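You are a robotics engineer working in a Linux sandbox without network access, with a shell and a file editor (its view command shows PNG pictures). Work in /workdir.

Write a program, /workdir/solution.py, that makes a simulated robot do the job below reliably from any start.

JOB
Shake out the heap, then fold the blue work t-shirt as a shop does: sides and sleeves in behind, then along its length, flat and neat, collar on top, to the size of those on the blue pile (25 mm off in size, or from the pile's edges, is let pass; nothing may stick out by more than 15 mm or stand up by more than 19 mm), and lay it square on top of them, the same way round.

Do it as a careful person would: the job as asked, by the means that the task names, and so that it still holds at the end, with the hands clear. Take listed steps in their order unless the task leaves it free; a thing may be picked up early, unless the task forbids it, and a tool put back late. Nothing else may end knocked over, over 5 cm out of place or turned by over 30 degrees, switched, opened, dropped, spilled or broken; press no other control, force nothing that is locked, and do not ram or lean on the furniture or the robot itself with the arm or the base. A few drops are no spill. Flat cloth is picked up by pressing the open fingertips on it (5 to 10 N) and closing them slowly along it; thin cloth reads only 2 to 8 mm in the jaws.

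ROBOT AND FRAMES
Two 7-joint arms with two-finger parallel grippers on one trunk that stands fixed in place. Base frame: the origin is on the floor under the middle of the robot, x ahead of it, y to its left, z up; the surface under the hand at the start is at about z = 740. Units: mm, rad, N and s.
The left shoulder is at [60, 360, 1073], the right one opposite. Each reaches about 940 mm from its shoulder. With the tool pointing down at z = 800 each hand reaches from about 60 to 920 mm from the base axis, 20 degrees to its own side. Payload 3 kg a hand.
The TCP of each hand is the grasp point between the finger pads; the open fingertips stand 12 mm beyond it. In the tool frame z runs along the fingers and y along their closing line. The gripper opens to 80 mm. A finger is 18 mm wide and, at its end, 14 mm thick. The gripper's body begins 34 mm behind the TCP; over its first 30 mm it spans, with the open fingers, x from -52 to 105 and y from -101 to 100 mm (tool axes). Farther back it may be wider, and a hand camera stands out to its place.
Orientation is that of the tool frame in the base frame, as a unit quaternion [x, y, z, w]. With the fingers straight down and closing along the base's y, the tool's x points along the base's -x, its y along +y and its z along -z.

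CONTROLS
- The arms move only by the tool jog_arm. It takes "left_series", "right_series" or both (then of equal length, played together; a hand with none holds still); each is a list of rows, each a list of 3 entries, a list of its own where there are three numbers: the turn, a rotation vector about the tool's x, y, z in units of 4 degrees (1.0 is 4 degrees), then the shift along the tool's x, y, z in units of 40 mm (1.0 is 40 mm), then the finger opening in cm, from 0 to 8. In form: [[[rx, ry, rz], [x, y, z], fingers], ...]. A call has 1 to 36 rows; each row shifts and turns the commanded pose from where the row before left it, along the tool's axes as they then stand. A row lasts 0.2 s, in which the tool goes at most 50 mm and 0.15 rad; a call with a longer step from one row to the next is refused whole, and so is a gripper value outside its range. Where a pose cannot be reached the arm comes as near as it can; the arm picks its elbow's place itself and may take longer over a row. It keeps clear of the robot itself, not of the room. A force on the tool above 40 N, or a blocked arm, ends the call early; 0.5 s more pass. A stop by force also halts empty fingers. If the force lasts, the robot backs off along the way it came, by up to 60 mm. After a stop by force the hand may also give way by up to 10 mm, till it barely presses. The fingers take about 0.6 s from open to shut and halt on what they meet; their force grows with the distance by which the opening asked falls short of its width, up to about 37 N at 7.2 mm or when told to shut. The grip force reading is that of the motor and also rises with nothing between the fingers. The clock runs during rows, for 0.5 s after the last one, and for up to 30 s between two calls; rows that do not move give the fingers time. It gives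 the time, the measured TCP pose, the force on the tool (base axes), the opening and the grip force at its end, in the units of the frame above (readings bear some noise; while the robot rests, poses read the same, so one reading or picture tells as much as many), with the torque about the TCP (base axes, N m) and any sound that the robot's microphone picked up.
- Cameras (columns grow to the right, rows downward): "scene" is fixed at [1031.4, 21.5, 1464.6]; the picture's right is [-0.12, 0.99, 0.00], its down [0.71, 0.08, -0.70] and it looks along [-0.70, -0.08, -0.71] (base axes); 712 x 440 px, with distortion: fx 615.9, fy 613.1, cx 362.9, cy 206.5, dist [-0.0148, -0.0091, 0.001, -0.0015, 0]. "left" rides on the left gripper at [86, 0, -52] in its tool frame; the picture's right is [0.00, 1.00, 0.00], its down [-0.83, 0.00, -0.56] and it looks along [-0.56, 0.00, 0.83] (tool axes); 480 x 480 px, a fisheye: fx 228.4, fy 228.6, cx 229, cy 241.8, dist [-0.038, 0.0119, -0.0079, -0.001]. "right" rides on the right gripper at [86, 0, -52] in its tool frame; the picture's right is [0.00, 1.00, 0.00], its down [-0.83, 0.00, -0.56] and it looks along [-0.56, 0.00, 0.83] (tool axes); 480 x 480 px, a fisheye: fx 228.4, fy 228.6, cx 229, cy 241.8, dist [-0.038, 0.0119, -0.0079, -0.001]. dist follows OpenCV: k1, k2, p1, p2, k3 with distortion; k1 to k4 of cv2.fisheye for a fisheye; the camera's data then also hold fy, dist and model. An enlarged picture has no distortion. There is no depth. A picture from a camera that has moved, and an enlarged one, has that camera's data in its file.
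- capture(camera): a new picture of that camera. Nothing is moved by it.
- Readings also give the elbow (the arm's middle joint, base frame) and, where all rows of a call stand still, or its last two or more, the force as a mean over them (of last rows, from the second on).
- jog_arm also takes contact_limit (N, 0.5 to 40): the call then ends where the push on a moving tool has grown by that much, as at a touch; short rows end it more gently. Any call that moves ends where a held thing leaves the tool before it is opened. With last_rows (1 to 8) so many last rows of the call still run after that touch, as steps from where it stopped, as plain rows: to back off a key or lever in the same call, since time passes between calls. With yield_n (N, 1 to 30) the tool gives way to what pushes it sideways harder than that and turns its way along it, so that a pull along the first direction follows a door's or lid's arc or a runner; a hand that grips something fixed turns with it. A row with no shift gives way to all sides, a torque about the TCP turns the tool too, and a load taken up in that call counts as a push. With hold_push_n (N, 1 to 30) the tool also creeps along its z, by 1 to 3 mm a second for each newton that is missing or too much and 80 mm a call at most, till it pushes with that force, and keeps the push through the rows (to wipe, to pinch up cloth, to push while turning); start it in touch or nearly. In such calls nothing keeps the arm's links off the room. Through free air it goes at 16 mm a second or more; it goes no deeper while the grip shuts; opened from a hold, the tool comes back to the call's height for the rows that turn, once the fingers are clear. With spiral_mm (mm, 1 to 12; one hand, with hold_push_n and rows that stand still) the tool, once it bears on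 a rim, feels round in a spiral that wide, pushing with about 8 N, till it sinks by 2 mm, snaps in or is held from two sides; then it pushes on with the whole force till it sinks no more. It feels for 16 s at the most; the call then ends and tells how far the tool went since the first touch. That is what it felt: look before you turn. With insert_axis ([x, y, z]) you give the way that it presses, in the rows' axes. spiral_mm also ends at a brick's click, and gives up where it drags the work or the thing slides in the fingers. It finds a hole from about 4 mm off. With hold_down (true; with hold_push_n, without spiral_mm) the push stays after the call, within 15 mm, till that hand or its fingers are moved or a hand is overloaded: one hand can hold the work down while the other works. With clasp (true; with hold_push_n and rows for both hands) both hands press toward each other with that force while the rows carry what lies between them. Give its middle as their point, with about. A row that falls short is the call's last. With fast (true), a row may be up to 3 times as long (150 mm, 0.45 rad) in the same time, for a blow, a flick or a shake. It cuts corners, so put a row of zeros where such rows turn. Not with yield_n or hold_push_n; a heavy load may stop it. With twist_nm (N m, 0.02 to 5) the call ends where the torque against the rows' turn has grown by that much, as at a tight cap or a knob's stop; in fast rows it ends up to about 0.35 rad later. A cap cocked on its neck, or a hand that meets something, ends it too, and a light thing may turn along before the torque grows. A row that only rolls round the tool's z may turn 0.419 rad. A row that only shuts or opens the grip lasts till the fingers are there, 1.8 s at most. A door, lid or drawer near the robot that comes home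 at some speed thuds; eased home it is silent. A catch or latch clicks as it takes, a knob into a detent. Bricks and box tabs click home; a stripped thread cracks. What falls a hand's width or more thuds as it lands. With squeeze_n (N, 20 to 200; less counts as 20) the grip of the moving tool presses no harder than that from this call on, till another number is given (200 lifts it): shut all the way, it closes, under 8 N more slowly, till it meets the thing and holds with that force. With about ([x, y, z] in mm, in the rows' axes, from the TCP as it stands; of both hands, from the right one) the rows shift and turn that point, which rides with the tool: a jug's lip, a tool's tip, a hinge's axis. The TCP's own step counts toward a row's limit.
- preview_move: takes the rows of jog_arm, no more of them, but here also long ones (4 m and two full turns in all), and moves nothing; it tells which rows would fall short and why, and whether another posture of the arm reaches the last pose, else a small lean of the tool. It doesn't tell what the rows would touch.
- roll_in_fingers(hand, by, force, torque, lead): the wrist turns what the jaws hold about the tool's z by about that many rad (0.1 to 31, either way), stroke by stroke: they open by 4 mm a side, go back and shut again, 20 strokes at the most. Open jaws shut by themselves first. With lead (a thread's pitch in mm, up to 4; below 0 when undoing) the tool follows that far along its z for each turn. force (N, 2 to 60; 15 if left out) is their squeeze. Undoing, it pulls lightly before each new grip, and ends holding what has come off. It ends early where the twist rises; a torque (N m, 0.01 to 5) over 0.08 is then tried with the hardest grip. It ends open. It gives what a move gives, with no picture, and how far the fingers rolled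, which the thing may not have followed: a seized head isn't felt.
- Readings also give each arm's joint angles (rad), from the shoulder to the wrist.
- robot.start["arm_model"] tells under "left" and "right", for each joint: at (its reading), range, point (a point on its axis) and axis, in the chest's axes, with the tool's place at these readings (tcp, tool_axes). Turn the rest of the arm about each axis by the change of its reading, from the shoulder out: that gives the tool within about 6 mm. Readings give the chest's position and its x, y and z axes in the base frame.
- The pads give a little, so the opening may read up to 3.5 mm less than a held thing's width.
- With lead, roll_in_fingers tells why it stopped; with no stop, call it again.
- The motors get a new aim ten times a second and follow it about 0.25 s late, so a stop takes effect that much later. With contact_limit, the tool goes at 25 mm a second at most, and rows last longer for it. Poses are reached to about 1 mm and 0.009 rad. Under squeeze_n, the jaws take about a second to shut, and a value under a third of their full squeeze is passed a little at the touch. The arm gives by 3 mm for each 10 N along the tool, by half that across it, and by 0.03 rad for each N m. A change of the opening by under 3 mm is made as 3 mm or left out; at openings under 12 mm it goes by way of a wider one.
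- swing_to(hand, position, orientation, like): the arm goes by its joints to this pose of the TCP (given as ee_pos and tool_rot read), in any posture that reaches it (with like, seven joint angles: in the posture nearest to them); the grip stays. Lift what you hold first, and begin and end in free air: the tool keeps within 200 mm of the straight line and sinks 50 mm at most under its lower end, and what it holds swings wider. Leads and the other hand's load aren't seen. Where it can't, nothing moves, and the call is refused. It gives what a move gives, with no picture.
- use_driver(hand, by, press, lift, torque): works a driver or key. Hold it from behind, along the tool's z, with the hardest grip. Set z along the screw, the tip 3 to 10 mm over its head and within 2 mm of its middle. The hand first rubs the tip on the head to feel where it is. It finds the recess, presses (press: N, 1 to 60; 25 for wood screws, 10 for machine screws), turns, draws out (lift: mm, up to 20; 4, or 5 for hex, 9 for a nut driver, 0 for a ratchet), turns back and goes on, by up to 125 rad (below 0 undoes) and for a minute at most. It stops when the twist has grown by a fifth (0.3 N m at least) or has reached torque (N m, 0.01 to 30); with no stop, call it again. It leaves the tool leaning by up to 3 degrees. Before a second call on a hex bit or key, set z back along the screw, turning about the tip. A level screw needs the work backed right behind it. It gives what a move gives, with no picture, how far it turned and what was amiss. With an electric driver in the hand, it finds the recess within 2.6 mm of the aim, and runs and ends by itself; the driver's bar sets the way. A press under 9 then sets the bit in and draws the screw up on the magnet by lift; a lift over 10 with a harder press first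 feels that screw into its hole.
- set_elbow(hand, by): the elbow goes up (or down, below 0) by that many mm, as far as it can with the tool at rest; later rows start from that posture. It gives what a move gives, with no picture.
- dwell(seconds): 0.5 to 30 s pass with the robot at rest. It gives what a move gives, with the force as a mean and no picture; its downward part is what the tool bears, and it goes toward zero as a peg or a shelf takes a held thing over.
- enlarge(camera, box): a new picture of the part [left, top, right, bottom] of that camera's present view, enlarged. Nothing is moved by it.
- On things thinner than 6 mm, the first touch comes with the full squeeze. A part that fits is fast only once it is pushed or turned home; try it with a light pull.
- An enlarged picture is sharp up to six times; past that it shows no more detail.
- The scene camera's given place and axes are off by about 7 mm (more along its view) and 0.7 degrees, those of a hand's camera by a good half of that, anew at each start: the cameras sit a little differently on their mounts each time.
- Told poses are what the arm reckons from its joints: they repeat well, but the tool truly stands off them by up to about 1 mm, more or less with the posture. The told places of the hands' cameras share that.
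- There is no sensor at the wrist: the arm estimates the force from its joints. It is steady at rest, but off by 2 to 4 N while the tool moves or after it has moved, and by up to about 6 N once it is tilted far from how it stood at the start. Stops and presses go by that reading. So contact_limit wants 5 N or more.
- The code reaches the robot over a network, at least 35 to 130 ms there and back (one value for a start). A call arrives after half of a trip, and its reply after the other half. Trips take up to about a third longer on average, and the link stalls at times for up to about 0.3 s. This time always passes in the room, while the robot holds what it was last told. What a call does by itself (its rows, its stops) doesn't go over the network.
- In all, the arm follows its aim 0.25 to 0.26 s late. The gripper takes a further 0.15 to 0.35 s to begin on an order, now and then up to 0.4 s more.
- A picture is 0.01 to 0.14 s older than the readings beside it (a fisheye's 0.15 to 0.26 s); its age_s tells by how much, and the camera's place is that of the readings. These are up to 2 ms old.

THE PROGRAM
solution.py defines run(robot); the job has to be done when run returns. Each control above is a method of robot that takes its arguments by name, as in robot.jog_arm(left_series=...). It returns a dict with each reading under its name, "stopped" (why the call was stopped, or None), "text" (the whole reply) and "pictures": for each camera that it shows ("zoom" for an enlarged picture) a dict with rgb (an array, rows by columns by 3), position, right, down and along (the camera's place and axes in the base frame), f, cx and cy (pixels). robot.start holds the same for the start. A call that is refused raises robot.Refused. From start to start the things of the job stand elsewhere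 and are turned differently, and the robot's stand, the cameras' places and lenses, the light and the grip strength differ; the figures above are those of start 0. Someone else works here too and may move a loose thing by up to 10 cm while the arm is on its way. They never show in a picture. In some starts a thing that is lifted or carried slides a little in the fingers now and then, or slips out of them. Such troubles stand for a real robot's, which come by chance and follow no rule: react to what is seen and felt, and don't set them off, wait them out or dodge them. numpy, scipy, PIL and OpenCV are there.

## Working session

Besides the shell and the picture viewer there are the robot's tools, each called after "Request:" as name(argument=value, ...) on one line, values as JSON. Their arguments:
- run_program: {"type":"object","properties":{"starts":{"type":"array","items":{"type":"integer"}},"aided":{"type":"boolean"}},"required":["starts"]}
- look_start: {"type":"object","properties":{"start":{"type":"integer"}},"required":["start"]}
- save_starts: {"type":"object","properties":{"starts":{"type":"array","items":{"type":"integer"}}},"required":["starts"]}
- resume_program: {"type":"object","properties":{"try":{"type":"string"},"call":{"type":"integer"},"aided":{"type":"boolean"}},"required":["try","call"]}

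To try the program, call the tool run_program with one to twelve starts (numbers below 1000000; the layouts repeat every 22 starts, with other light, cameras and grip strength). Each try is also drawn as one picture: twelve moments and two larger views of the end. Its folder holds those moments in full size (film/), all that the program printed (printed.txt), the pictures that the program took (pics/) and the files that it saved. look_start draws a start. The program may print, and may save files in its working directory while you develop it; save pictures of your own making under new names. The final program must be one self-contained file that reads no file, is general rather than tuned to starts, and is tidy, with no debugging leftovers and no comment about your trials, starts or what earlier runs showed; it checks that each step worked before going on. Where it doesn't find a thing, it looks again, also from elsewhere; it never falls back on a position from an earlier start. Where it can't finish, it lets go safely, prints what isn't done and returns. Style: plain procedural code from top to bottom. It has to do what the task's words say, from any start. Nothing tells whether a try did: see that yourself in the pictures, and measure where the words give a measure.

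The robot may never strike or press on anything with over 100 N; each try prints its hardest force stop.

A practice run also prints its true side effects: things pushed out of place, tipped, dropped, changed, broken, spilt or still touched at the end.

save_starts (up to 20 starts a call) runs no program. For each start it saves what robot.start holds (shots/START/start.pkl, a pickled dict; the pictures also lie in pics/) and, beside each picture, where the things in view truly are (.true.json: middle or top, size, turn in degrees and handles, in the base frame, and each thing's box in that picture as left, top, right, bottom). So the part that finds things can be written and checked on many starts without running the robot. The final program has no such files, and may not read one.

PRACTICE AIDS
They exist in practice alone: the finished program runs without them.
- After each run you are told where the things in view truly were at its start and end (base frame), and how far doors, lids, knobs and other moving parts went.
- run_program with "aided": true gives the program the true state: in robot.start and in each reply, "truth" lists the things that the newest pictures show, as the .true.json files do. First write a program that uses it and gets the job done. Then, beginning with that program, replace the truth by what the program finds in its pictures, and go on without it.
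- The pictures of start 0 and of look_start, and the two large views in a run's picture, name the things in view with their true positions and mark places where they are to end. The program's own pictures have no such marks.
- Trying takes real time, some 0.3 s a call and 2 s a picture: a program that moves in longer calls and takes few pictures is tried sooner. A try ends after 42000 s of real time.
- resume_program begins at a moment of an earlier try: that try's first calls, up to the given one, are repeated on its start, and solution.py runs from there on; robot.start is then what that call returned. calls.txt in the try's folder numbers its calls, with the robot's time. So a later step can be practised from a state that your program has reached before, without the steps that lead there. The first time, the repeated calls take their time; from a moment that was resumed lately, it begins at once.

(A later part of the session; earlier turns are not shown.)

View /workdir/m.png

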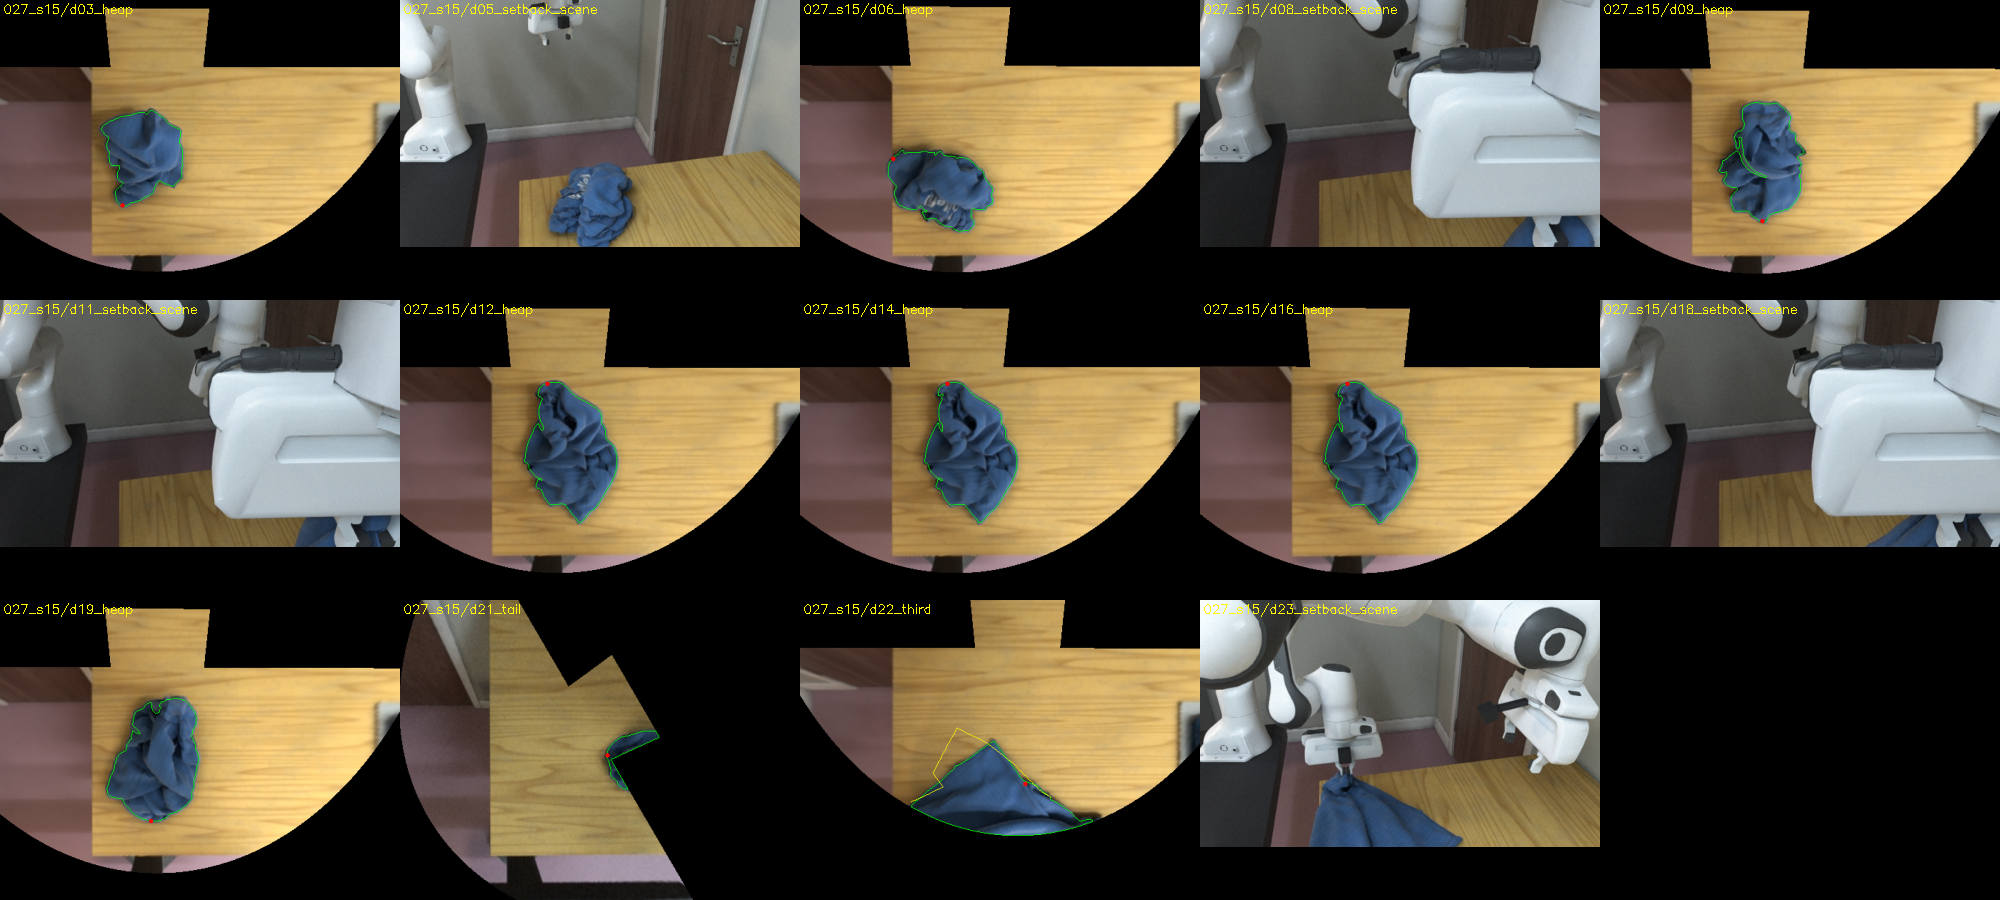

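```bash
cd /workdir && wc -l src/*.py && cat src/a_core.py
```

```text
  382 src/a_core.py
  177 src/b_survey.py
  160 src/c_unfold.py
  117 src/d_fold.py
   97 src/e_pile.py
  184 src/f_run.py
   50 src/z_dbg.py
 1167 total
"""Shakes out a heaped t-shirt, folds it as a shop does and lays it on the pile.

The shirt is opened by its ends, laid face down with its collar to the right, and folded on the table.
Only the right hand reaches the pile, so the board under the pile is drawn to where both hands can lay
the shirt on it, and is then pushed back to its place.
"""
from contextlib import suppress

import cv2
import numpy as np
from scipy import ndimage, optimize
from scipy.spatial.transform import Rotation

HANDS = ("left", "right")
SHOULDER = {"left": np.array([60.0, 360.0, 1073.0]), "right": np.array([60.0, -360.0, 1073.0])}
PARKED = {"left": (450, 480), "right": (450, -700)}
TABLE = 740.0
TIP = 12.0                                  # the fingertips stand this far beyond the TCP
NEAR_PITCH, FAR_PITCH = 8, -12              # these keep the wrists apart when one hand works ahead of the other
MAP_X, MAP_Y, CELL = 1150.0, 500.0, 2.0     # far left corner and cell of the table map
MAP_SHAPE = (500, 850)
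XY = np.array([MAP_X, MAP_Y], np.float32) - CELL * np.moveaxis(np.indices(MAP_SHAPE, dtype=np.float32), 0, -1)

state = {}


class Setback(Exception):
    """A step did not work out."""


def require(condition, problem):
    if not condition:
        raise Setback(problem)


def vec(*values):
    return np.array(values, float)


def unit(v):
    return np.asarray(v, float) / np.linalg.norm(v)


def heading(v):
    return float(np.degrees(np.arctan2(v[1], v[0])))


def turned(v, degrees):
    c, s = np.cos(np.radians(degrees)), np.sin(np.radians(degrees))
    return np.asarray(v, float) @ np.array([[c, s], [-s, c]])


def near_angle(angle, wanted, period=360.0):
    return (angle - wanted + period / 2) % period - period / 2 + wanted


def reach(hand, xy):
    return np.linalg.norm(np.asarray(xy) - SHOULDER[hand][:2], axis=-1)


# ---------------------------------------------------------------- motion
# A hand's goal is (x, y, height of the fingertips over the table, yaw, pitch, opening, roll).
# At yaw 0 the camera is on the robot's side of the fingers and they close along y; a positive
# pitch points the fingers away from the camera, a positive roll to its left.

def tilt_of(hand, goal):
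    """The way that the fingers point off the vertical, and the part of it that the arm's reach asks for."""
    x, y, height, yaw, pitch, _, roll = (*goal, 0, 0)[:7]
    tilt = turned(np.radians([pitch, roll]), yaw)
    offset = vec(x, y, TABLE + TIP + height) - SHOULDER[hand]
    outward = unit(offset[:2])
    leans = np.radians(np.arange(-50, 100, 0.25))
    total = leans + tilt @ outward
    wrist = np.hypot(np.hypot(*offset[:2]) - 207 * np.sin(total) - 88 * np.cos(total),
                     offset[2] + 207 * np.cos(total) - 88 * np.sin(total))
    lean = leans[np.argmin(np.abs(leans) + 0.1 * np.abs(wrist - np.clip(wrist, 250, 695)))]
    return tilt + lean * outward, lean


def tool_pose(hand, goal):
    tilt = tilt_of(hand, goal)[0]
    upright = Rotation.from_euler("z", goal[3], degrees=True) * Rotation.from_quat([0, 1, 0, 0])
    return vec(goal[0], goal[1], TABLE + TIP + goal[2]), Rotation.from_rotvec([tilt[1], -tilt[0], 0]) * upright


def measured(hand):
    reply = state["reply"]
    return np.array(reply[hand + "_ee_pos"], float), Rotation.from_quat(reply[hand + "_tool_rot"])


def width(hand):
    return state["reply"][hand + "_grip_width"]


def place(hand):
    return state["goal"][hand][:3].copy()


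def holds(hand):
    return state["goal"][hand][5] == 0 and width(hand) > 0.8


def take_up(hand):
    """Goes on from where the hand really is."""
    position, orientation = state["pose"][hand] = measured(hand)
    goal = state["goal"][hand]
    goal[:3] = position - [0, 0, TABLE + TIP]
    goal[3] += (orientation * tool_pose(hand, goal)[1].inv()).as_rotvec(degrees=True)[2]


def begin(robot):
    state.update(robot=robot, reply=robot.start, pose={}, goal={}, camera_offset={h: np.zeros(3) for h in HANDS},
                 pile_bound=0.0, board_moved=False, on_pile=False, dropped=vec(0, 0))
    for hand in HANDS:
        state["goal"][hand] = vec(0, 0, 0, 0, 0, min(width(hand), 80) if width(hand) > 22 else 0, 0)
        take_up(hand)


def play(paths, **options):
    """Runs each hand through its list of (goal, position, orientation), one to a row."""
    for first in range(0, len(next(iter(paths.values()))), 36):
        series = {}
        for hand, path in paths.items():
            rows = series[hand + "_series"] = []
            for goal, position, orientation in path[first:first + 36]:
                back = state["pose"][hand][1].inv()
                rows.append([((back * orientation).as_rotvec(degrees=True) / 4).tolist(),
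                             (back.apply(position - state["pose"][hand][0]) / 40).tolist(),
                             float(np.clip(goal[5] / 10, 0, 8))])
                state["pose"][hand], state["goal"][hand] = (position, orientation), goal.copy()
        try:
            state["reply"] = state["robot"].jog_arm(**series, **options)
            dbg_reply(paths)
            problem = state["reply"]["stopped"]
        except state["robot"].Refused as refusal:
            problem = f"a move was refused ({refusal})"
        for hand in paths:
            (position, orientation), (wanted, wanted_orientation) = measured(hand), state["pose"][hand]
            if np.linalg.norm(position - wanted) > 22 or (orientation.inv() * wanted_orientation).magnitude() > 0.15:
                problem = problem or f"the {hand} hand did not get to where it was sent"
        for hand in paths:
            if problem:
                take_up(hand)
            elif place(hand)[2] > 65:
                state["pose"][hand] = measured(hand)
        require(not problem, problem)


def leg(starts, ends, speed):
    """The rows that take the hands together from one goal to the next; the speed is in mm a second."""
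    slip = {h: (starts[h][2] * tool_pose(h, starts[h][0])[1].inv()).as_rotvec() for h in ends}

    def at(hand, t):
        goal = starts[hand][0] + t * (ends[hand] - starts[hand][0])
        position, orientation = tool_pose(hand, goal)
        return goal, position, Rotation.from_rotvec((1 - t) * slip[hand]) * orientation

    times = np.linspace(0, 1, 21)
    effort = np.full(20, 1e-6)
    for hand in ends:
        _, positions, orientations = zip(*(at(hand, t) for t in times))
        orientations = Rotation.concatenate(orientations)
        effort = np.maximum.reduce([effort, np.linalg.norm(np.diff(positions, axis=0), axis=1) / (0.2 * speed),
                                    (orientations[:-1].inv() * orientations[1:]).magnitude() / min(speed / 1000, 0.27)])
    total = np.r_[0, np.cumsum(effort)]
    count = max(1, int(np.ceil(total[-1] - 0.01)))
    return {h: [at(h, t) for t in np.interp(np.arange(1, count + 1) / count * total[-1], total, times)] for h in ends}


def route(speed, rest=0, after=None, **goals):
    """Rows through each hand's list of goals; what a goal leaves out or gives as None stays as it is."""
    goals = {h: g if isinstance(g, list) else [g] for h, g in goals.items()}
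    paths = after or {h: [] for h in goals}
    for k in range(max(len(g) for g in goals.values())):
        starts = {h: paths[h][-1] if paths[h] else (state["goal"][h], *state["pose"][h]) for h in goals}
        ends = {}
        for hand, goal in goals.items():
            given = tuple(goal[min(k, len(goal) - 1)]) + (None,) * 7
            ends[hand] = vec(*(old if new is None else new for old, new in zip(starts[hand][0], given)))
        for hand, rows in leg(starts, ends, speed).items():
            paths[hand] += rows
    return {h: path + path[-1:] * rest for h, path in paths.items()}


def through(speed, rest, after, *stations):
    """Rows through stations that each give a goal for both hands."""
    return route(speed, rest, after, **{h: [station[h] for station in stations] for h in HANDS})


def move(speed, rest=0, **goals):
    play(route(speed, rest, **goals), fast=True)


def carry(paths):
    """Plays the rows, and makes sure that no hand has lost its cloth on the way."""
    holding = [hand for hand in paths if state["goal"][hand][5] == 0]
    play(paths, fast=True)
    require(all(holds(hand) for hand in holding), "the shirt slipped from the fingers")


def park(hand):
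    """Takes a free hand out of the other's way."""
    x, y, height = place(hand)
    side = np.sign(SHOULDER[hand][1])
    aside = y + 110 * side if side * y < 300 else y
    move(500, **{hand: [(x, y, max(height, 140)), (x, aside, max(height, 220)), (*PARKED[hand], 330, 0, 0, 80, 0)]})


def press(hands, force, openings, slide=()):
    """Pushes down with the force, while the fingers go through the openings and then through the steps of a slide."""
    rows = [[[0, 0, 0], [0, 0, 0], float(opening) / 10] for opening in openings]
    rows += [[[0, 0, 0], (step / 40).tolist(), rows[-1][2]] for step in slide]
    state["reply"] = state["robot"].jog_arm(**{hand + "_series": rows for hand in hands}, hold_push_n=force)
    dbg_reply({hand: [] for hand in hands})
    for hand in hands:
        state["goal"][hand][5] = openings[-1]
        take_up(hand)


def pitched(hand, goal, limit):
    """The goal, pitched by up to so many degrees where that spares the arm a lean across the fingers."""
    goals = [(*goal[:4], pitch, *goal[5:]) for pitch in range(-limit, limit + 1, 2)]
    return min(goals, key=lambda g: np.degrees(abs(tilt_of(hand, g)[1])) + 0.3 * abs(g[4] - goal[4]))


def in_line(near, far, span, xy, height, yaw, roll=0.0):
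    """Goals for two hands that hold an edge between them, one ahead of the other at yaw 0."""
    half = turned([span / 2, 0], yaw)
    return {near: pitched(near, (*(xy - half), height, yaw, NEAR_PITCH, 0, roll), 34),
            far: pitched(far, (*(xy + half), height, yaw, FAR_PITCH, 0, roll), 34)}


def hover(opening, height, **spots):
    """The goals that hold the open fingertips over each hand's (xy, yaw, pitch, roll)."""
    goals = {h: pitched(h, (*xy, 0, yaw, pitch, opening, roll), 18) for h, (xy, yaw, pitch, roll) in spots.items()}
    return {h: (*(goal[:2] - TIP * tilt_of(h, goal)[0]), height, *goal[3:]) for h, goal in goals.items()}


def pinch(opening, thickness, above=70.0, feel=3, **spots):
    """Presses the open fingertips on the cloth at each hand's (xy, yaw, pitch, roll) and closes them along it."""
    require(all(reach(hand, spot[0]) < 860 for hand, spot in spots.items()), "the cloth is out of reach")
    require(len(spots) == 1 or np.linalg.norm(spots["left"][0] - spots["right"][0]) > 205,
            "the hands have no room side by side")
    goals = hover(opening, thickness + above, **spots)
    for _ in range(2):
        rows = route(500, **{h: [goals[h], (None, None, thickness + 25)] for h in spots})
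        play(route(90, 0, rows, **{h: (None, None, thickness + 3) for h in spots}), fast=True)
        press(spots, 8, [opening] * feel + list(np.linspace(opening, 0, 5)[1:]) + [0])
        if state["reply"]["stopped"] or max(width(h) for h in spots) > 20:
            press(spots, 8, [0, 0, 0])
        dbg("pinched")
        spots = [hand for hand in spots if not holds(hand)]
        if not spots:
            return
        move(200, **{hand: (None, None, thickness + 40) for hand in spots})
    raise Setback("the fingers caught no cloth")


def let_go(opening=30.0, rise=90.0, **slides):
    """Opens the fingers a little and draws them off the cloth, first sideways and then up."""
    for _ in range(3):
        play({h: [(np.r_[state["goal"][h][:5], opening, state["goal"][h][6]], state["pose"][h][0] + [0, 0, lift],
                   state["pose"][h][1]) for lift in (0.6, 0, 0.6, 0)] for h in slides})
        if min(width(hand) for hand in slides) > opening - 8:
            break
    rows = route(150, **{h: place(h) + [*slide, 4] for h, slide in slides.items()})
    play(route(400, 0, rows, **{h: place(h) + [*slide, rise] for h, slide in slides.items()}), fast=True)


def untwist(hand, goal, inward=0.0):
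    """Swings a free hand to a goal if its arm has wound itself up, or if its elbow is wanted so far inward."""
    angles = state["reply"][hand + "_joint angles"]
    if abs(angles[0] - angles[2]) < 2.0 and not inward:
        return
    position, orientation = tool_pose(hand, goal)
    mirror = -1 if hand == "left" else 1
    turn = mirror * np.radians(heading(position - SHOULDER[hand]))
    try:
        state["reply"] = state["robot"].swing_to(
            hand=hand, position=position.tolist(), orientation=orientation.as_quat().tolist(),
            like=[0.7 * turn + inward, 0.3 + 0.3 * inward, 0.3 * turn - inward, 1.8, 0.7 * inward, 1.0,
                  float(turn - mirror * np.radians(goal[3]) - 0.4 * inward)])
    except state["robot"].Refused as refusal:
        dbg("swing refused " + str(refusal))
        return
    state["goal"][hand][[3, 4, 6]] = goal[3], goal[4], 0
    take_up(hand)
    dbg_reply({hand: []})


# ---------------------------------------------------------------- pictures

def capture(hand):
    """A picture of the hand's camera, with its place put right."""
    picture = dict(state["robot"].capture(camera=hand)["pictures"][hand])
    picture["position"] = np.array(picture["position"]) + measured(hand)[1].apply(state["camera_offset"][hand])
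    return picture


def sample(picture, points):
    """A hand camera's colours at a grid of points, and which of them it sees clear of the fingers."""
    d = (np.asarray(points) - picture["position"]).astype(np.float32)
    x, y, z = (d @ np.asarray(picture[axis], np.float32) for axis in ("right", "down", "along"))
    k = [float(c) for c in picture["dist"]]
    r = np.hypot(x, y) + 1e-6
    t = np.arctan2(r, z)
    t2 = t * t
    scale = t * (1 + t2 * (k[0] + t2 * (k[1] + t2 * (k[2] + t2 * k[3])))) / r
    u = picture["cx"] + picture["f"] * scale * x
    v = picture["cy"] + picture["fy"] * scale * y
    rows, columns = picture["rgb"].shape[:2]
    seen = (t < 1.0) & (u >= 0) & (v >= 0) & (u <= columns - 1) & (v <= rows - 1)
    seen &= y < z * np.where(np.abs(x) < 0.27 * z, 0.5, 0.25)
    rgb = cv2.remap(picture["rgb"], u.astype(np.float32), v.astype(np.float32), cv2.INTER_LINEAR)
    rgb[~seen] = 0
    return rgb, seen


def at_height(xy, height):
    return np.concatenate([xy, np.full(xy.shape[:-1] + (1,), TABLE + height, np.float32)], -1)


def from_above(picture, height):
    """The picture laid onto the plane that high over the table."""
    return sample(picture, at_height(XY, height))


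def look(height=350.0, outward=0.0, **spots):
    """Holds each hand's camera over its spot, turned to its own side by so many degrees, and takes a picture."""
    goals = {}
    for hand, xy in spots.items():
        yaw = outward if hand == "right" else -outward
        goal = goals[hand] = vec(*(np.maximum(xy, [320, -2000]) + turned([73, 0], yaw)), height, yaw, -12, 80, 0)
        lean = tilt_of(hand, goal)[1]       # a hand that has to lean looks farther out
        goal[:2] -= 0.43 * height * lean * unit(goal[:2] - SHOULDER[hand][:2])
        untwist(hand, goal)
    move(500, rest=2, **goals)
    pictures = {hand: capture(hand) for hand in spots}
    dbg_keep(pictures)
    return pictures


def blueness(rgb):
    soft = cv2.GaussianBlur(rgb.astype(np.float32), (0, 0), 0.8)
    return (soft[..., 2] - soft[..., 0]) / (soft[..., 2] + soft[..., 0] + 12)


def tidy(mask, size=3):
    return ndimage.binary_fill_holes(cv2.morphologyEx(mask.astype(np.uint8), cv2.MORPH_OPEN, np.ones((size, size))))


def largest(mask):
    count, labels, stats, _ = cv2.connectedComponentsWithStats(mask.astype(np.uint8), connectivity=4)
    if count < 2:
        return np.zeros(mask.shape, bool)
    return labels == 1 + np.argmax(stats[1:, cv2.CC_STAT_AREA])


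def rim_of(mask, seen):
    """The points of a patch's rim that are in plain view, and the share of the rim that they make up."""
    rim = max(cv2.findContours(mask.astype(np.uint8), cv2.RETR_EXTERNAL, cv2.CHAIN_APPROX_NONE)[0], key=len)[:, 0]
    plain = cv2.erode(seen.astype(np.uint8), np.ones((7, 7)))[rim[:, 1], rim[:, 0]] > 0
    return XY[rim[plain, 1], rim[plain, 0]].astype(float), plain.mean()


def shirt_in(picture, height=4.0):
    """A view from above, the cells that show the shirt, and the points of its rim that are in plain view."""
    view, seen = from_above(picture, height)
    seen &= XY[..., 1] > state["pile_left"]
    mask = largest(tidy((blueness(view) > 0.15) & seen))
    require(mask.sum() > 400, "the shirt is not in view")
    rim = rim_of(mask, seen)[0]
    require(len(rim) > 30, "the shirt's rim is not in view")
    return view, mask, rim


def tip_of(points, scores, depth=45.0):
    """The end of a patch of cloth that scores best, and the way that it points."""
    end = points[np.argmax(scores)]
    end = points[(scores > scores.max() - 4) & (np.linalg.norm(points - end, axis=1) < depth)].mean(0)
    near = points[np.linalg.norm(points - end, axis=1) < depth]
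    return end, unit(end - near.mean(0) + 1e-6)
```

```bash
cd /workdir && cat src/b_survey.py src/c_unfold.py
```

```text
# ---------------------------------------------------------------- the table and the pile

PILE_TOP, BOARD_EDGE = 47.0, 160.0      # the pile's height, and half the width of the board under it


def woodiness(rgb):
    soft = cv2.GaussianBlur(rgb.astype(np.float32), (0, 0), 1.0)
    return (soft[..., 1] - soft[..., 2]) / (soft[..., 1] + soft[..., 2] + 12)


def table_in(picture, spot):
    """The cells that have the colour of the table top at the spot."""
    view = from_above(picture, 0)[0]
    tone, light = woodiness(view), cv2.GaussianBlur(view[..., 1], (0, 0), 1.5)
    here = np.linalg.norm(XY - spot, axis=-1) < 60
    return largest(tidy((tone > 0.6 * np.median(tone[here])) & (light > 0.45 * np.median(light[here])), 5))


def pile_in(picture, spot, height):
    """The middle, the yaw and the (length, width) of the blue pile near the spot, if all of it is in view."""
    view, seen = from_above(picture, height - 6)
    mask = largest(tidy((blueness(view) > 0.25) & seen & (np.abs(XY[..., 1] - spot[1]) < 330)
                        & (XY[..., 1] < state["pile_bound"]), 5))
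    if mask.sum() * CELL ** 2 < 50000:
        return None
    rim, share = rim_of(mask, seen)
    if share < 0.9:
        return None
    yaw = near_angle(cv2.minAreaRect(rim.astype(np.float32))[2], 0, 90)
    along, across = turned(rim - rim.mean(0), -yaw).T
    edges = [(np.abs(along) < 0.36 * np.ptp(along)) & (side * across > 0.4 * np.ptp(across)) for side in (-1, 1)]
    if min(edge.sum() for edge in edges) < 20:
        return None
    yaw = np.mean([near_angle(heading(fit_line(rim[edge])[1]), yaw, 180) for edge in edges])
    along, across = turned(rim, -yaw).T
    sides = [np.percentile(across[edge], share) for edge, share in zip(edges, (15, 85))]
    ends = np.percentile(along, [1, 99.8])
    dbg_img("pile", view, mask)
    return turned([ends.mean(), np.mean(sides)], yaw), float(yaw), vec(np.ptp(ends), np.ptp(sides)) + CELL


def find_pile(spot, height=PILE_TOP):
    """Looks for the pile until it is seen from straight above."""
    for offset in ((0, 0), (0, -150), (0, 150), (120, 0)):
        aim = spot + offset
        for _ in range(3):
            pile = pile_in(look(height + 290, right=aim)["right"], aim, height)
            if pile is None:
                break
            if np.linalg.norm(pile[0] - aim) < 50:
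                dbg("pile", centre=pile[0], yaw=pile[1], size=pile[2], true=thing("folded") + thing("board"))
                return pile
            aim = pile[0]
    raise Setback("the pile was not found")


def calibrate(**spots):
    """Finds how far each camera sits off its told place, from how the view shifts when the hand turns."""
    looks = [(look(300, outward, **spots), {h: measured(h)[1].as_matrix()[:2, :2] for h in spots}) for outward in (90, 0)]
    for hand, spot in spots.items():
        grid = at_height(spot + np.moveaxis(np.mgrid[-170:170, -170:170], 0, -1).astype(float), 35)
        first, second = (blueness(sample(pictures[hand], grid)[0]) for pictures, _ in looks)
        match = cv2.matchTemplate(second, first[30:-30, 30:-30], cv2.TM_CCOEFF_NORMED)
        shift = np.array(np.unravel_index(np.argmax(match), match.shape)) - 30
        offset = np.linalg.solve(looks[0][1][hand] - looks[1][1][hand], shift)
        dbg("calibrate", hand=hand, match=float(match.max()) * 100, offset=offset)
        if match.max() > 0.9 and np.linalg.norm(offset) < 18:
            state["camera_offset"][hand][:2] += offset


def survey():
    """Finds the table's near and left edges, and the pile."""
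    pictures = look(390, left=(420, 120), right=(470, -720))
    pile = pile_in(pictures["right"], (450, -720), PILE_TOP)
    centre = find_pile(vec(480, -720))[0] if pile is None else pile[0]
    view, seen = from_above(pictures["left"], 30)
    heap = largest(tidy((blueness(view) > 0.2) & seen & (XY[..., 1] > centre[1] + 250)))
    calibrate(right=centre, **({"left": XY[heap].mean(0).astype(float)} if heap.any() else {}))
    centre, yaw, size = find_pile(centre)
    state.update(pile=centre, pile_now=centre, pile_yaw=yaw, pile_size=size, breadth=size[1] + 4)
    mark_pile(centre, yaw)
    wood = table_in(pictures["right"], vec(centre[0] - 60, state["pile_left"] + 120))
    columns = np.nonzero((XY[0, :, 1] < -250) & (XY[0, :, 1] > -900) & wood.any(0))[0]
    require(len(columns) > 50, "the table's near edge was not found")
    state["near"] = float(np.percentile([XY[wood[:, c], c, 0].min() for c in columns], 30))
    wood = table_in(pictures["left"], vec(centre[0] - 120, max(state["pile_left"] + 120, -380)))
    rows = np.nonzero((abs(XY[:, 0, 0] - state["near"] - 120) < 110) & wood.any(1))[0]
    require(len(rows) > 30, "the table's left end was not found")
    state["left"] = float(np.percentile([XY[r, wood[r], 1].max() for r in rows], 75))
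    dbg("survey", near=state["near"], left=state["left"], pile_left=state["pile_left"])


def mark_pile(centre, yaw):
    """Notes how far to the left the pile stands, so that it is not taken for the shirt."""
    length, breadth = state["pile_size"]
    state["pile_left"] = centre[1] + breadth / 2 + length / 2 * abs(np.sin(np.radians(yaw))) + 22


# ---------------------------------------------------------------- the shirt's shape

# One side of the flat shirt, from the collar to the side seam: (out from the middle, up from the hem).
SIDE = np.array([(74, 665), (94, 649), (205, 610), (290, 567), (362, 510), (278, 396), (230, 405), (230, 300)], float)
HALF_BODY, LENGTH = 230.0, 678.0
CUFF_WAY = unit((114, -84))


def side_points(sign):
    lengths = np.r_[0, np.cumsum(np.linalg.norm(np.diff(SIDE, axis=0), axis=1))]
    along = np.arange(0, lengths[-1], 10.0)
    return np.stack([sign * np.interp(along, lengths, SIDE[:, 0]), np.interp(along, lengths, SIDE[:, 1])], -1)


def on_table(fit, points):
    """Where points of the flat shirt lie; a fit is the middle of the hem and the heading of the collar."""
    return fit[:2] + turned(points, fit[2] - 90)


def fit_side(rim, sign, expected, spread=50):
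    """Lays the shoulder and sleeve over the rim; sign is 1 for the side to the right, looking to the collar.

    Gives the fit and its mean miss in mm."""
    blank = np.ones(MAP_SHAPE, np.uint8)
    blank[np.round((MAP_X - rim[:, 0]) / CELL).astype(int), np.round((MAP_Y - rim[:, 1]) / CELL).astype(int)] = 0
    distance = CELL * cv2.distanceTransform(blank, cv2.DIST_L2, 5)

    def misses(points):
        cells = [(MAP_X - points[..., 0]) / CELL, (MAP_Y - points[..., 1]) / CELL]
        return np.minimum(ndimage.map_coordinates(distance, cells, order=1, cval=30), 30)

    model, armpit = side_points(sign), SIDE[6] * [sign, 1]
    trials = []
    for angle in np.arange(expected - spread, expected + spread + 1, 3.0):
        origins = rim[::4] - turned(armpit, angle - 90)
        scores = misses(origins[:, None] + turned(model[::2], angle - 90)).mean(1)
        trials.append((scores.min(), *origins[np.argmin(scores)], angle))
    centre = model.mean(0)

    def as_fit(p):
        return np.r_[p[:2] - turned(centre, p[2] - 90), p[2]]

    first = np.array(min(trials)[1:])
    first[:2] = on_table(first, centre)
    best = optimize.minimize(lambda p: misses(on_table(as_fit(p), model)).mean(), first, method="Nelder-Mead",
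                             options={"initial_simplex": first + np.vstack([np.zeros(3), np.diag([5, 5, 2])]),
                                      "xatol": 0.2, "fatol": 0.02})
    return as_fit(best.x), float(best.fun)


def fit_line(points):
    """A point on the straight edge that most of the points lie on, and its direction."""
    dx, dy, x, y = cv2.fitLine(points.astype(np.float32), cv2.DIST_HUBER, 3, 0.01, 0.01).ravel()
    return vec(x, y), vec(dx, dy)


def corner_of(rim, way):
    scores = rim @ unit(way)
    return rim[scores > scores.max() - 2].mean(0)


def look_along(middle, height=4.0):
    """A view of the whole shirt, its cells and its rim; each half is as the nearer hand sees it."""
    pictures = look(left=middle + [-30, 185], right=middle + [-5, -170])
    (left_view, left_mask, left_rim), (view, mask, rim) = (shirt_in(pictures[hand], height) for hand in HANDS)
    left_half = XY[..., 1] > middle[1]
    return (np.where(left_half[..., None], left_view, view), np.where(left_half, left_mask, mask),
            np.vstack([left_rim[left_rim[:, 1] > middle[1]], rim[rim[:, 1] <= middle[1]]]))


def shows_print(view, mask):
    """Whether the light print on the chest is to be seen."""
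    inner = cv2.erode(mask.astype(np.uint8), np.ones((13, 13))) > 0
    red = cv2.GaussianBlur(view[..., 0].astype(np.float32), (0, 0), 0.8)[inner]
    area = (red > 1.6 * np.median(red) + 12).sum() * CELL ** 2
    dbg("print", area=float(area))
    return area > 300


# ---------------------------------------------------------------- shaking out

def within_grasp(points):
    """Which points lie on the table where the right hand can pinch."""
    x, y = np.moveaxis(points, -1, 0)
    return ((x > max(state["near"] + 15, 295)) & (y < state["left"] - 5) & (y > state["pile_left"] + 25)
            & (reach("right", points) < 810))


def find_end():
    """An end of the shirt and the way that it points: a sleeve if one lies open, else what stands out most."""
    middle = vec(state["near"] + 260, state["left"] - 190)
    for offset in ((0, 0), (0, -250), (150, 0), (-120, 100)):
        try:
            view, mask, rim = shirt_in(look(330, right=middle + offset - [20, 0])["right"], 8)
            break
        except Setback:
            continue
    else:
        raise Setback("the shirt was not found")
    seen_from, middle = middle + offset, XY[mask].mean(0)
    if np.linalg.norm(middle - seen_from) > 90:
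        view, mask, rim = shirt_in(look(330, right=np.minimum(middle - [10, 0], [640, 150]))["right"], 8)
    for sign in (1, -1):
        fit, miss = fit_side(rim, sign, 0, 180)
        cuff = on_table(fit, (340 * sign, 480))
        dbg("sleeve?", fit=fit, miss=miss)
        if miss < 7 and within_grasp(cuff):
            dbg_img("sleeve", view, mask, [cuff], [on_table(fit, side_points(sign))])
            return cuff, turned(CUFF_WAY * [sign, 1], fit[2] - 90)
    points = XY[mask].astype(float)
    require(within_grasp(points).any(), "the shirt is out of reach")
    handled = np.linalg.norm(points - state["dropped"], axis=1) < 130
    end, outward = tip_of(points, np.linalg.norm(points - points.mean(0), axis=1) - 1e3 * handled
                          - 1e4 * ~within_grasp(points))
    dbg_img("heap", view, mask, [end])
    return end, outward


def take_end():
    """Pinches an end of the shirt with the right hand, once a close look shows that it is still there."""
    move(500, left=[(None, None, max(place("left")[2], 300)), (450, 480, 300, -60, 0, 80, 0)])
    for _ in range(3):
        end, outward = find_end()
        spot = (end - 22 * outward, np.clip(near_angle(heading(-outward), 70), -60, 200), 0, 0)
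        move(500, rest=1, **hover(60, 160, right=spot))
        view, mask, rim = shirt_in(capture("right"), 8)
        dbg_img("close", view, mask, [end]); dbg("close", off=np.linalg.norm(rim - end, axis=1).min())
        if np.linalg.norm(rim - end, axis=1).min() < 14 and mask[np.linalg.norm(XY - spot[0], axis=-1) < 6].all():
            break
    pinch(60, 16, 144, feel=7, right=spot)


def hold_by_diagonal():
    """Shakes the shirt out from one end and takes the end that then hangs lowest in the left hand."""
    take_end()
    x, left = max(state["near"] + 170, 500), state["left"]
    y = min(left - 170, 40)
    rows = route(520, right=[(x, y - 50, 340, 20, 0), (x, y, 890, 40)])
    rows = route(700, 1, rows, right=[(x, y, 790), (x, y, 890)] * 2)
    carry(route(300, 2, rows, right=(x, left - 130, 790)))
    dbg("hang")
    carry(route(300, 1, right=[(x, left - 150, 720), (x, left - 450, 560, 60), (x, left - 690, 470, 80)],
                left=[(None,), (None,), (x + 60, left - 110, 290, -60, -12)]))
    view, mask, _ = shirt_in(capture("left"), 5)
    points = XY[mask].astype(float)
    end, outward = tip_of(points, points[:, 1])
    dbg_img("tail", view, mask, [end]); dbg("tail", end=end, out=outward)
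    require(end[1] > left - 370, "the shirt was not taken by an end")
    require(end[0] > state["near"] + 20 and end[1] < left, "the shirt's end did not come to lie on the table")
    pinch(50, 6, feel=4, left=(end - 20 * outward, np.clip(near_angle(heading(-outward), -90), -150, -30), 0, 0))


def hold_by_side():
    """Drags the diagonal over the table, so that a shoulder lies flat, and moves the right hand to it."""
    x, y = max(state["near"] + 60, 330) + 330, state["left"] + 10
    rows = route(450, 2, left=[(x - 80, place("left")[1] + 120, 290, -90, 0), (x, y, 550, -90, 25)],
                 right=[(x - 80, y - 680, 550, 80), (x, y - 645, 550, 90, 25)])
    carry(route(350, 0, rows, left=[(x, y, 470), (x - 300, y, 220, -90, 10), (x - 310, y - 30, 220)],
                right=[(x, y - 645, 470), (x - 300, y - 645, 220, 90, 10), (x - 330, y - 590, 60, 90, 0)]))
    let_go(55, 150, right=(0, 0))
    view, mask, rim = shirt_in(look(290, right=(x - 70, y - 370))["right"])
    fit, miss = fit_side(rim, -1, -55)
    spot = on_table(fit, (-138, 615))
    dbg_img("third", view, mask, [spot], [on_table(fit, side_points(-1))]); dbg("third", fit=fit, miss=miss)
    if miss > 12 or not within_grasp(spot):
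        carry(route(300, left=(x - 310, y - 70, 60)))
        raise Setback("no shoulder came to lie flat")
    pinch(50, 2, right=(spot, near_angle(fit[2] + 180, 120), 0, 0))


def tauten():
    """Draws the hands apart until the cloth between them begins to pull."""
    for _ in range(3):
        pull = (state["reply"]["right_force"][1] - state["reply"]["left_force"][1]) / 2
        dbg("span", span=place("left")[1] - place("right")[1], pull=pull)
        if pull > 2.5:
            break
        carry(route(80, right=place("right") - [0, 15, 0]))
    return place("left")[1] - place("right")[1] - 5


def lay_sideways(span, yaw):
    """Hangs the shirt from its side, shakes it and drags it down onto the table toward the robot.

    A span of None is felt for; the yaw is that of the right hand. Gives the middle of the shirt."""
    end = max(state["near"] + 25, 320)
    far = min(end + 540, 885, state["near"] + 535)      # short of the shelf on the wall
    y = min(state["left"] - 45, (state["left"] + state["pile_left"] + 640) / 2)
    x = end + 240

    def both(x, height, spread):
        return {"left": (x, y, height, -90, 0), "right": (x, y - spread, height, yaw, 0)}

    if span is None:
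        carry(through(450, 0, None, both(x, 400, 440), both(x, 600, 545)))
        span, rows = tauten(), None
    else:
        rows = through(350, 0, None, both(x + 30, 300, span), both(x, 600, span))
    rows = through(700, 1, rows, *[both(x, 510, span), both(x, 600, span)] * 2)
    rows = through(300, 1, rows, both(far - 60, 540, span), both(far, 515, span))
    carry(through(250, 0, rows, both(far - 10, (far - end) / 1.12, span), both(end, 14 if yaw < 0 else 30, span)))
    dbg("laid")
    let_go(left=(0, 20 if yaw < 0 else 0), right=(0, -25))
    return vec(end + 230, y - 310)


def hold_by_fold_line(view, rim):
    """Takes the shirt at both ends of the line on which its far side is to be folded."""
    fit, miss = fit_side(rim, -1, -90, 30)
    up = turned([1, 0], fit[2])
    out = turned(up, 90)
    line = state["breadth"] / 2 + 5
    shoulder = on_table(fit, (11 - line, np.interp(line - 11, *SIDE[:3].T) - 17))
    corner = corner_of(rim, out - up)
    edge = rim[(np.abs((rim - corner) @ out + HALF_BODY - line) < 12) & ((rim - corner) @ up < 120)]
    dbg_img("open", view, None, [shoulder, corner], [on_table(fit, side_points(-1))]); dbg("open", fit=fit, miss=miss, corner=turned(corner - fit[:2], 90 - fit[2]))
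    require(miss < 12 and len(edge) and np.linalg.norm(corner - on_table(fit, (-HALF_BODY, 0))) < 110,
            "the shirt did not come to lie open")
    hem = edge.mean(0) + 15 * up
    yaw = heading(shoulder - hem)
    dbg("line", span=np.linalg.norm(shoulder - hem))
    require(550 < np.linalg.norm(shoulder - hem) < 645, "the shirt does not lie flat")
    pinch(50, 2, left=(hem, yaw, 0, 0), right=(shoulder, yaw, 0, 0))
    return max(np.linalg.norm(shoulder - hem), 608)


def spread_face_down():
    """From the heap to the shirt lying face down, collar to the right, with its near side folded in."""
    hold_by_diagonal()
    hold_by_side()
    middle = lay_sideways(None, 90)
    view, mask, rim = look_along(middle)
    for _ in range(1 if shows_print(view, mask) else 2):    # each round turns the shirt over
        middle = lay_sideways(hold_by_fold_line(view, rim), -90)
        view, mask, rim = look_along(middle)
    require(not shows_print(view, mask), "the shirt lies face up")
    return view, rim
```

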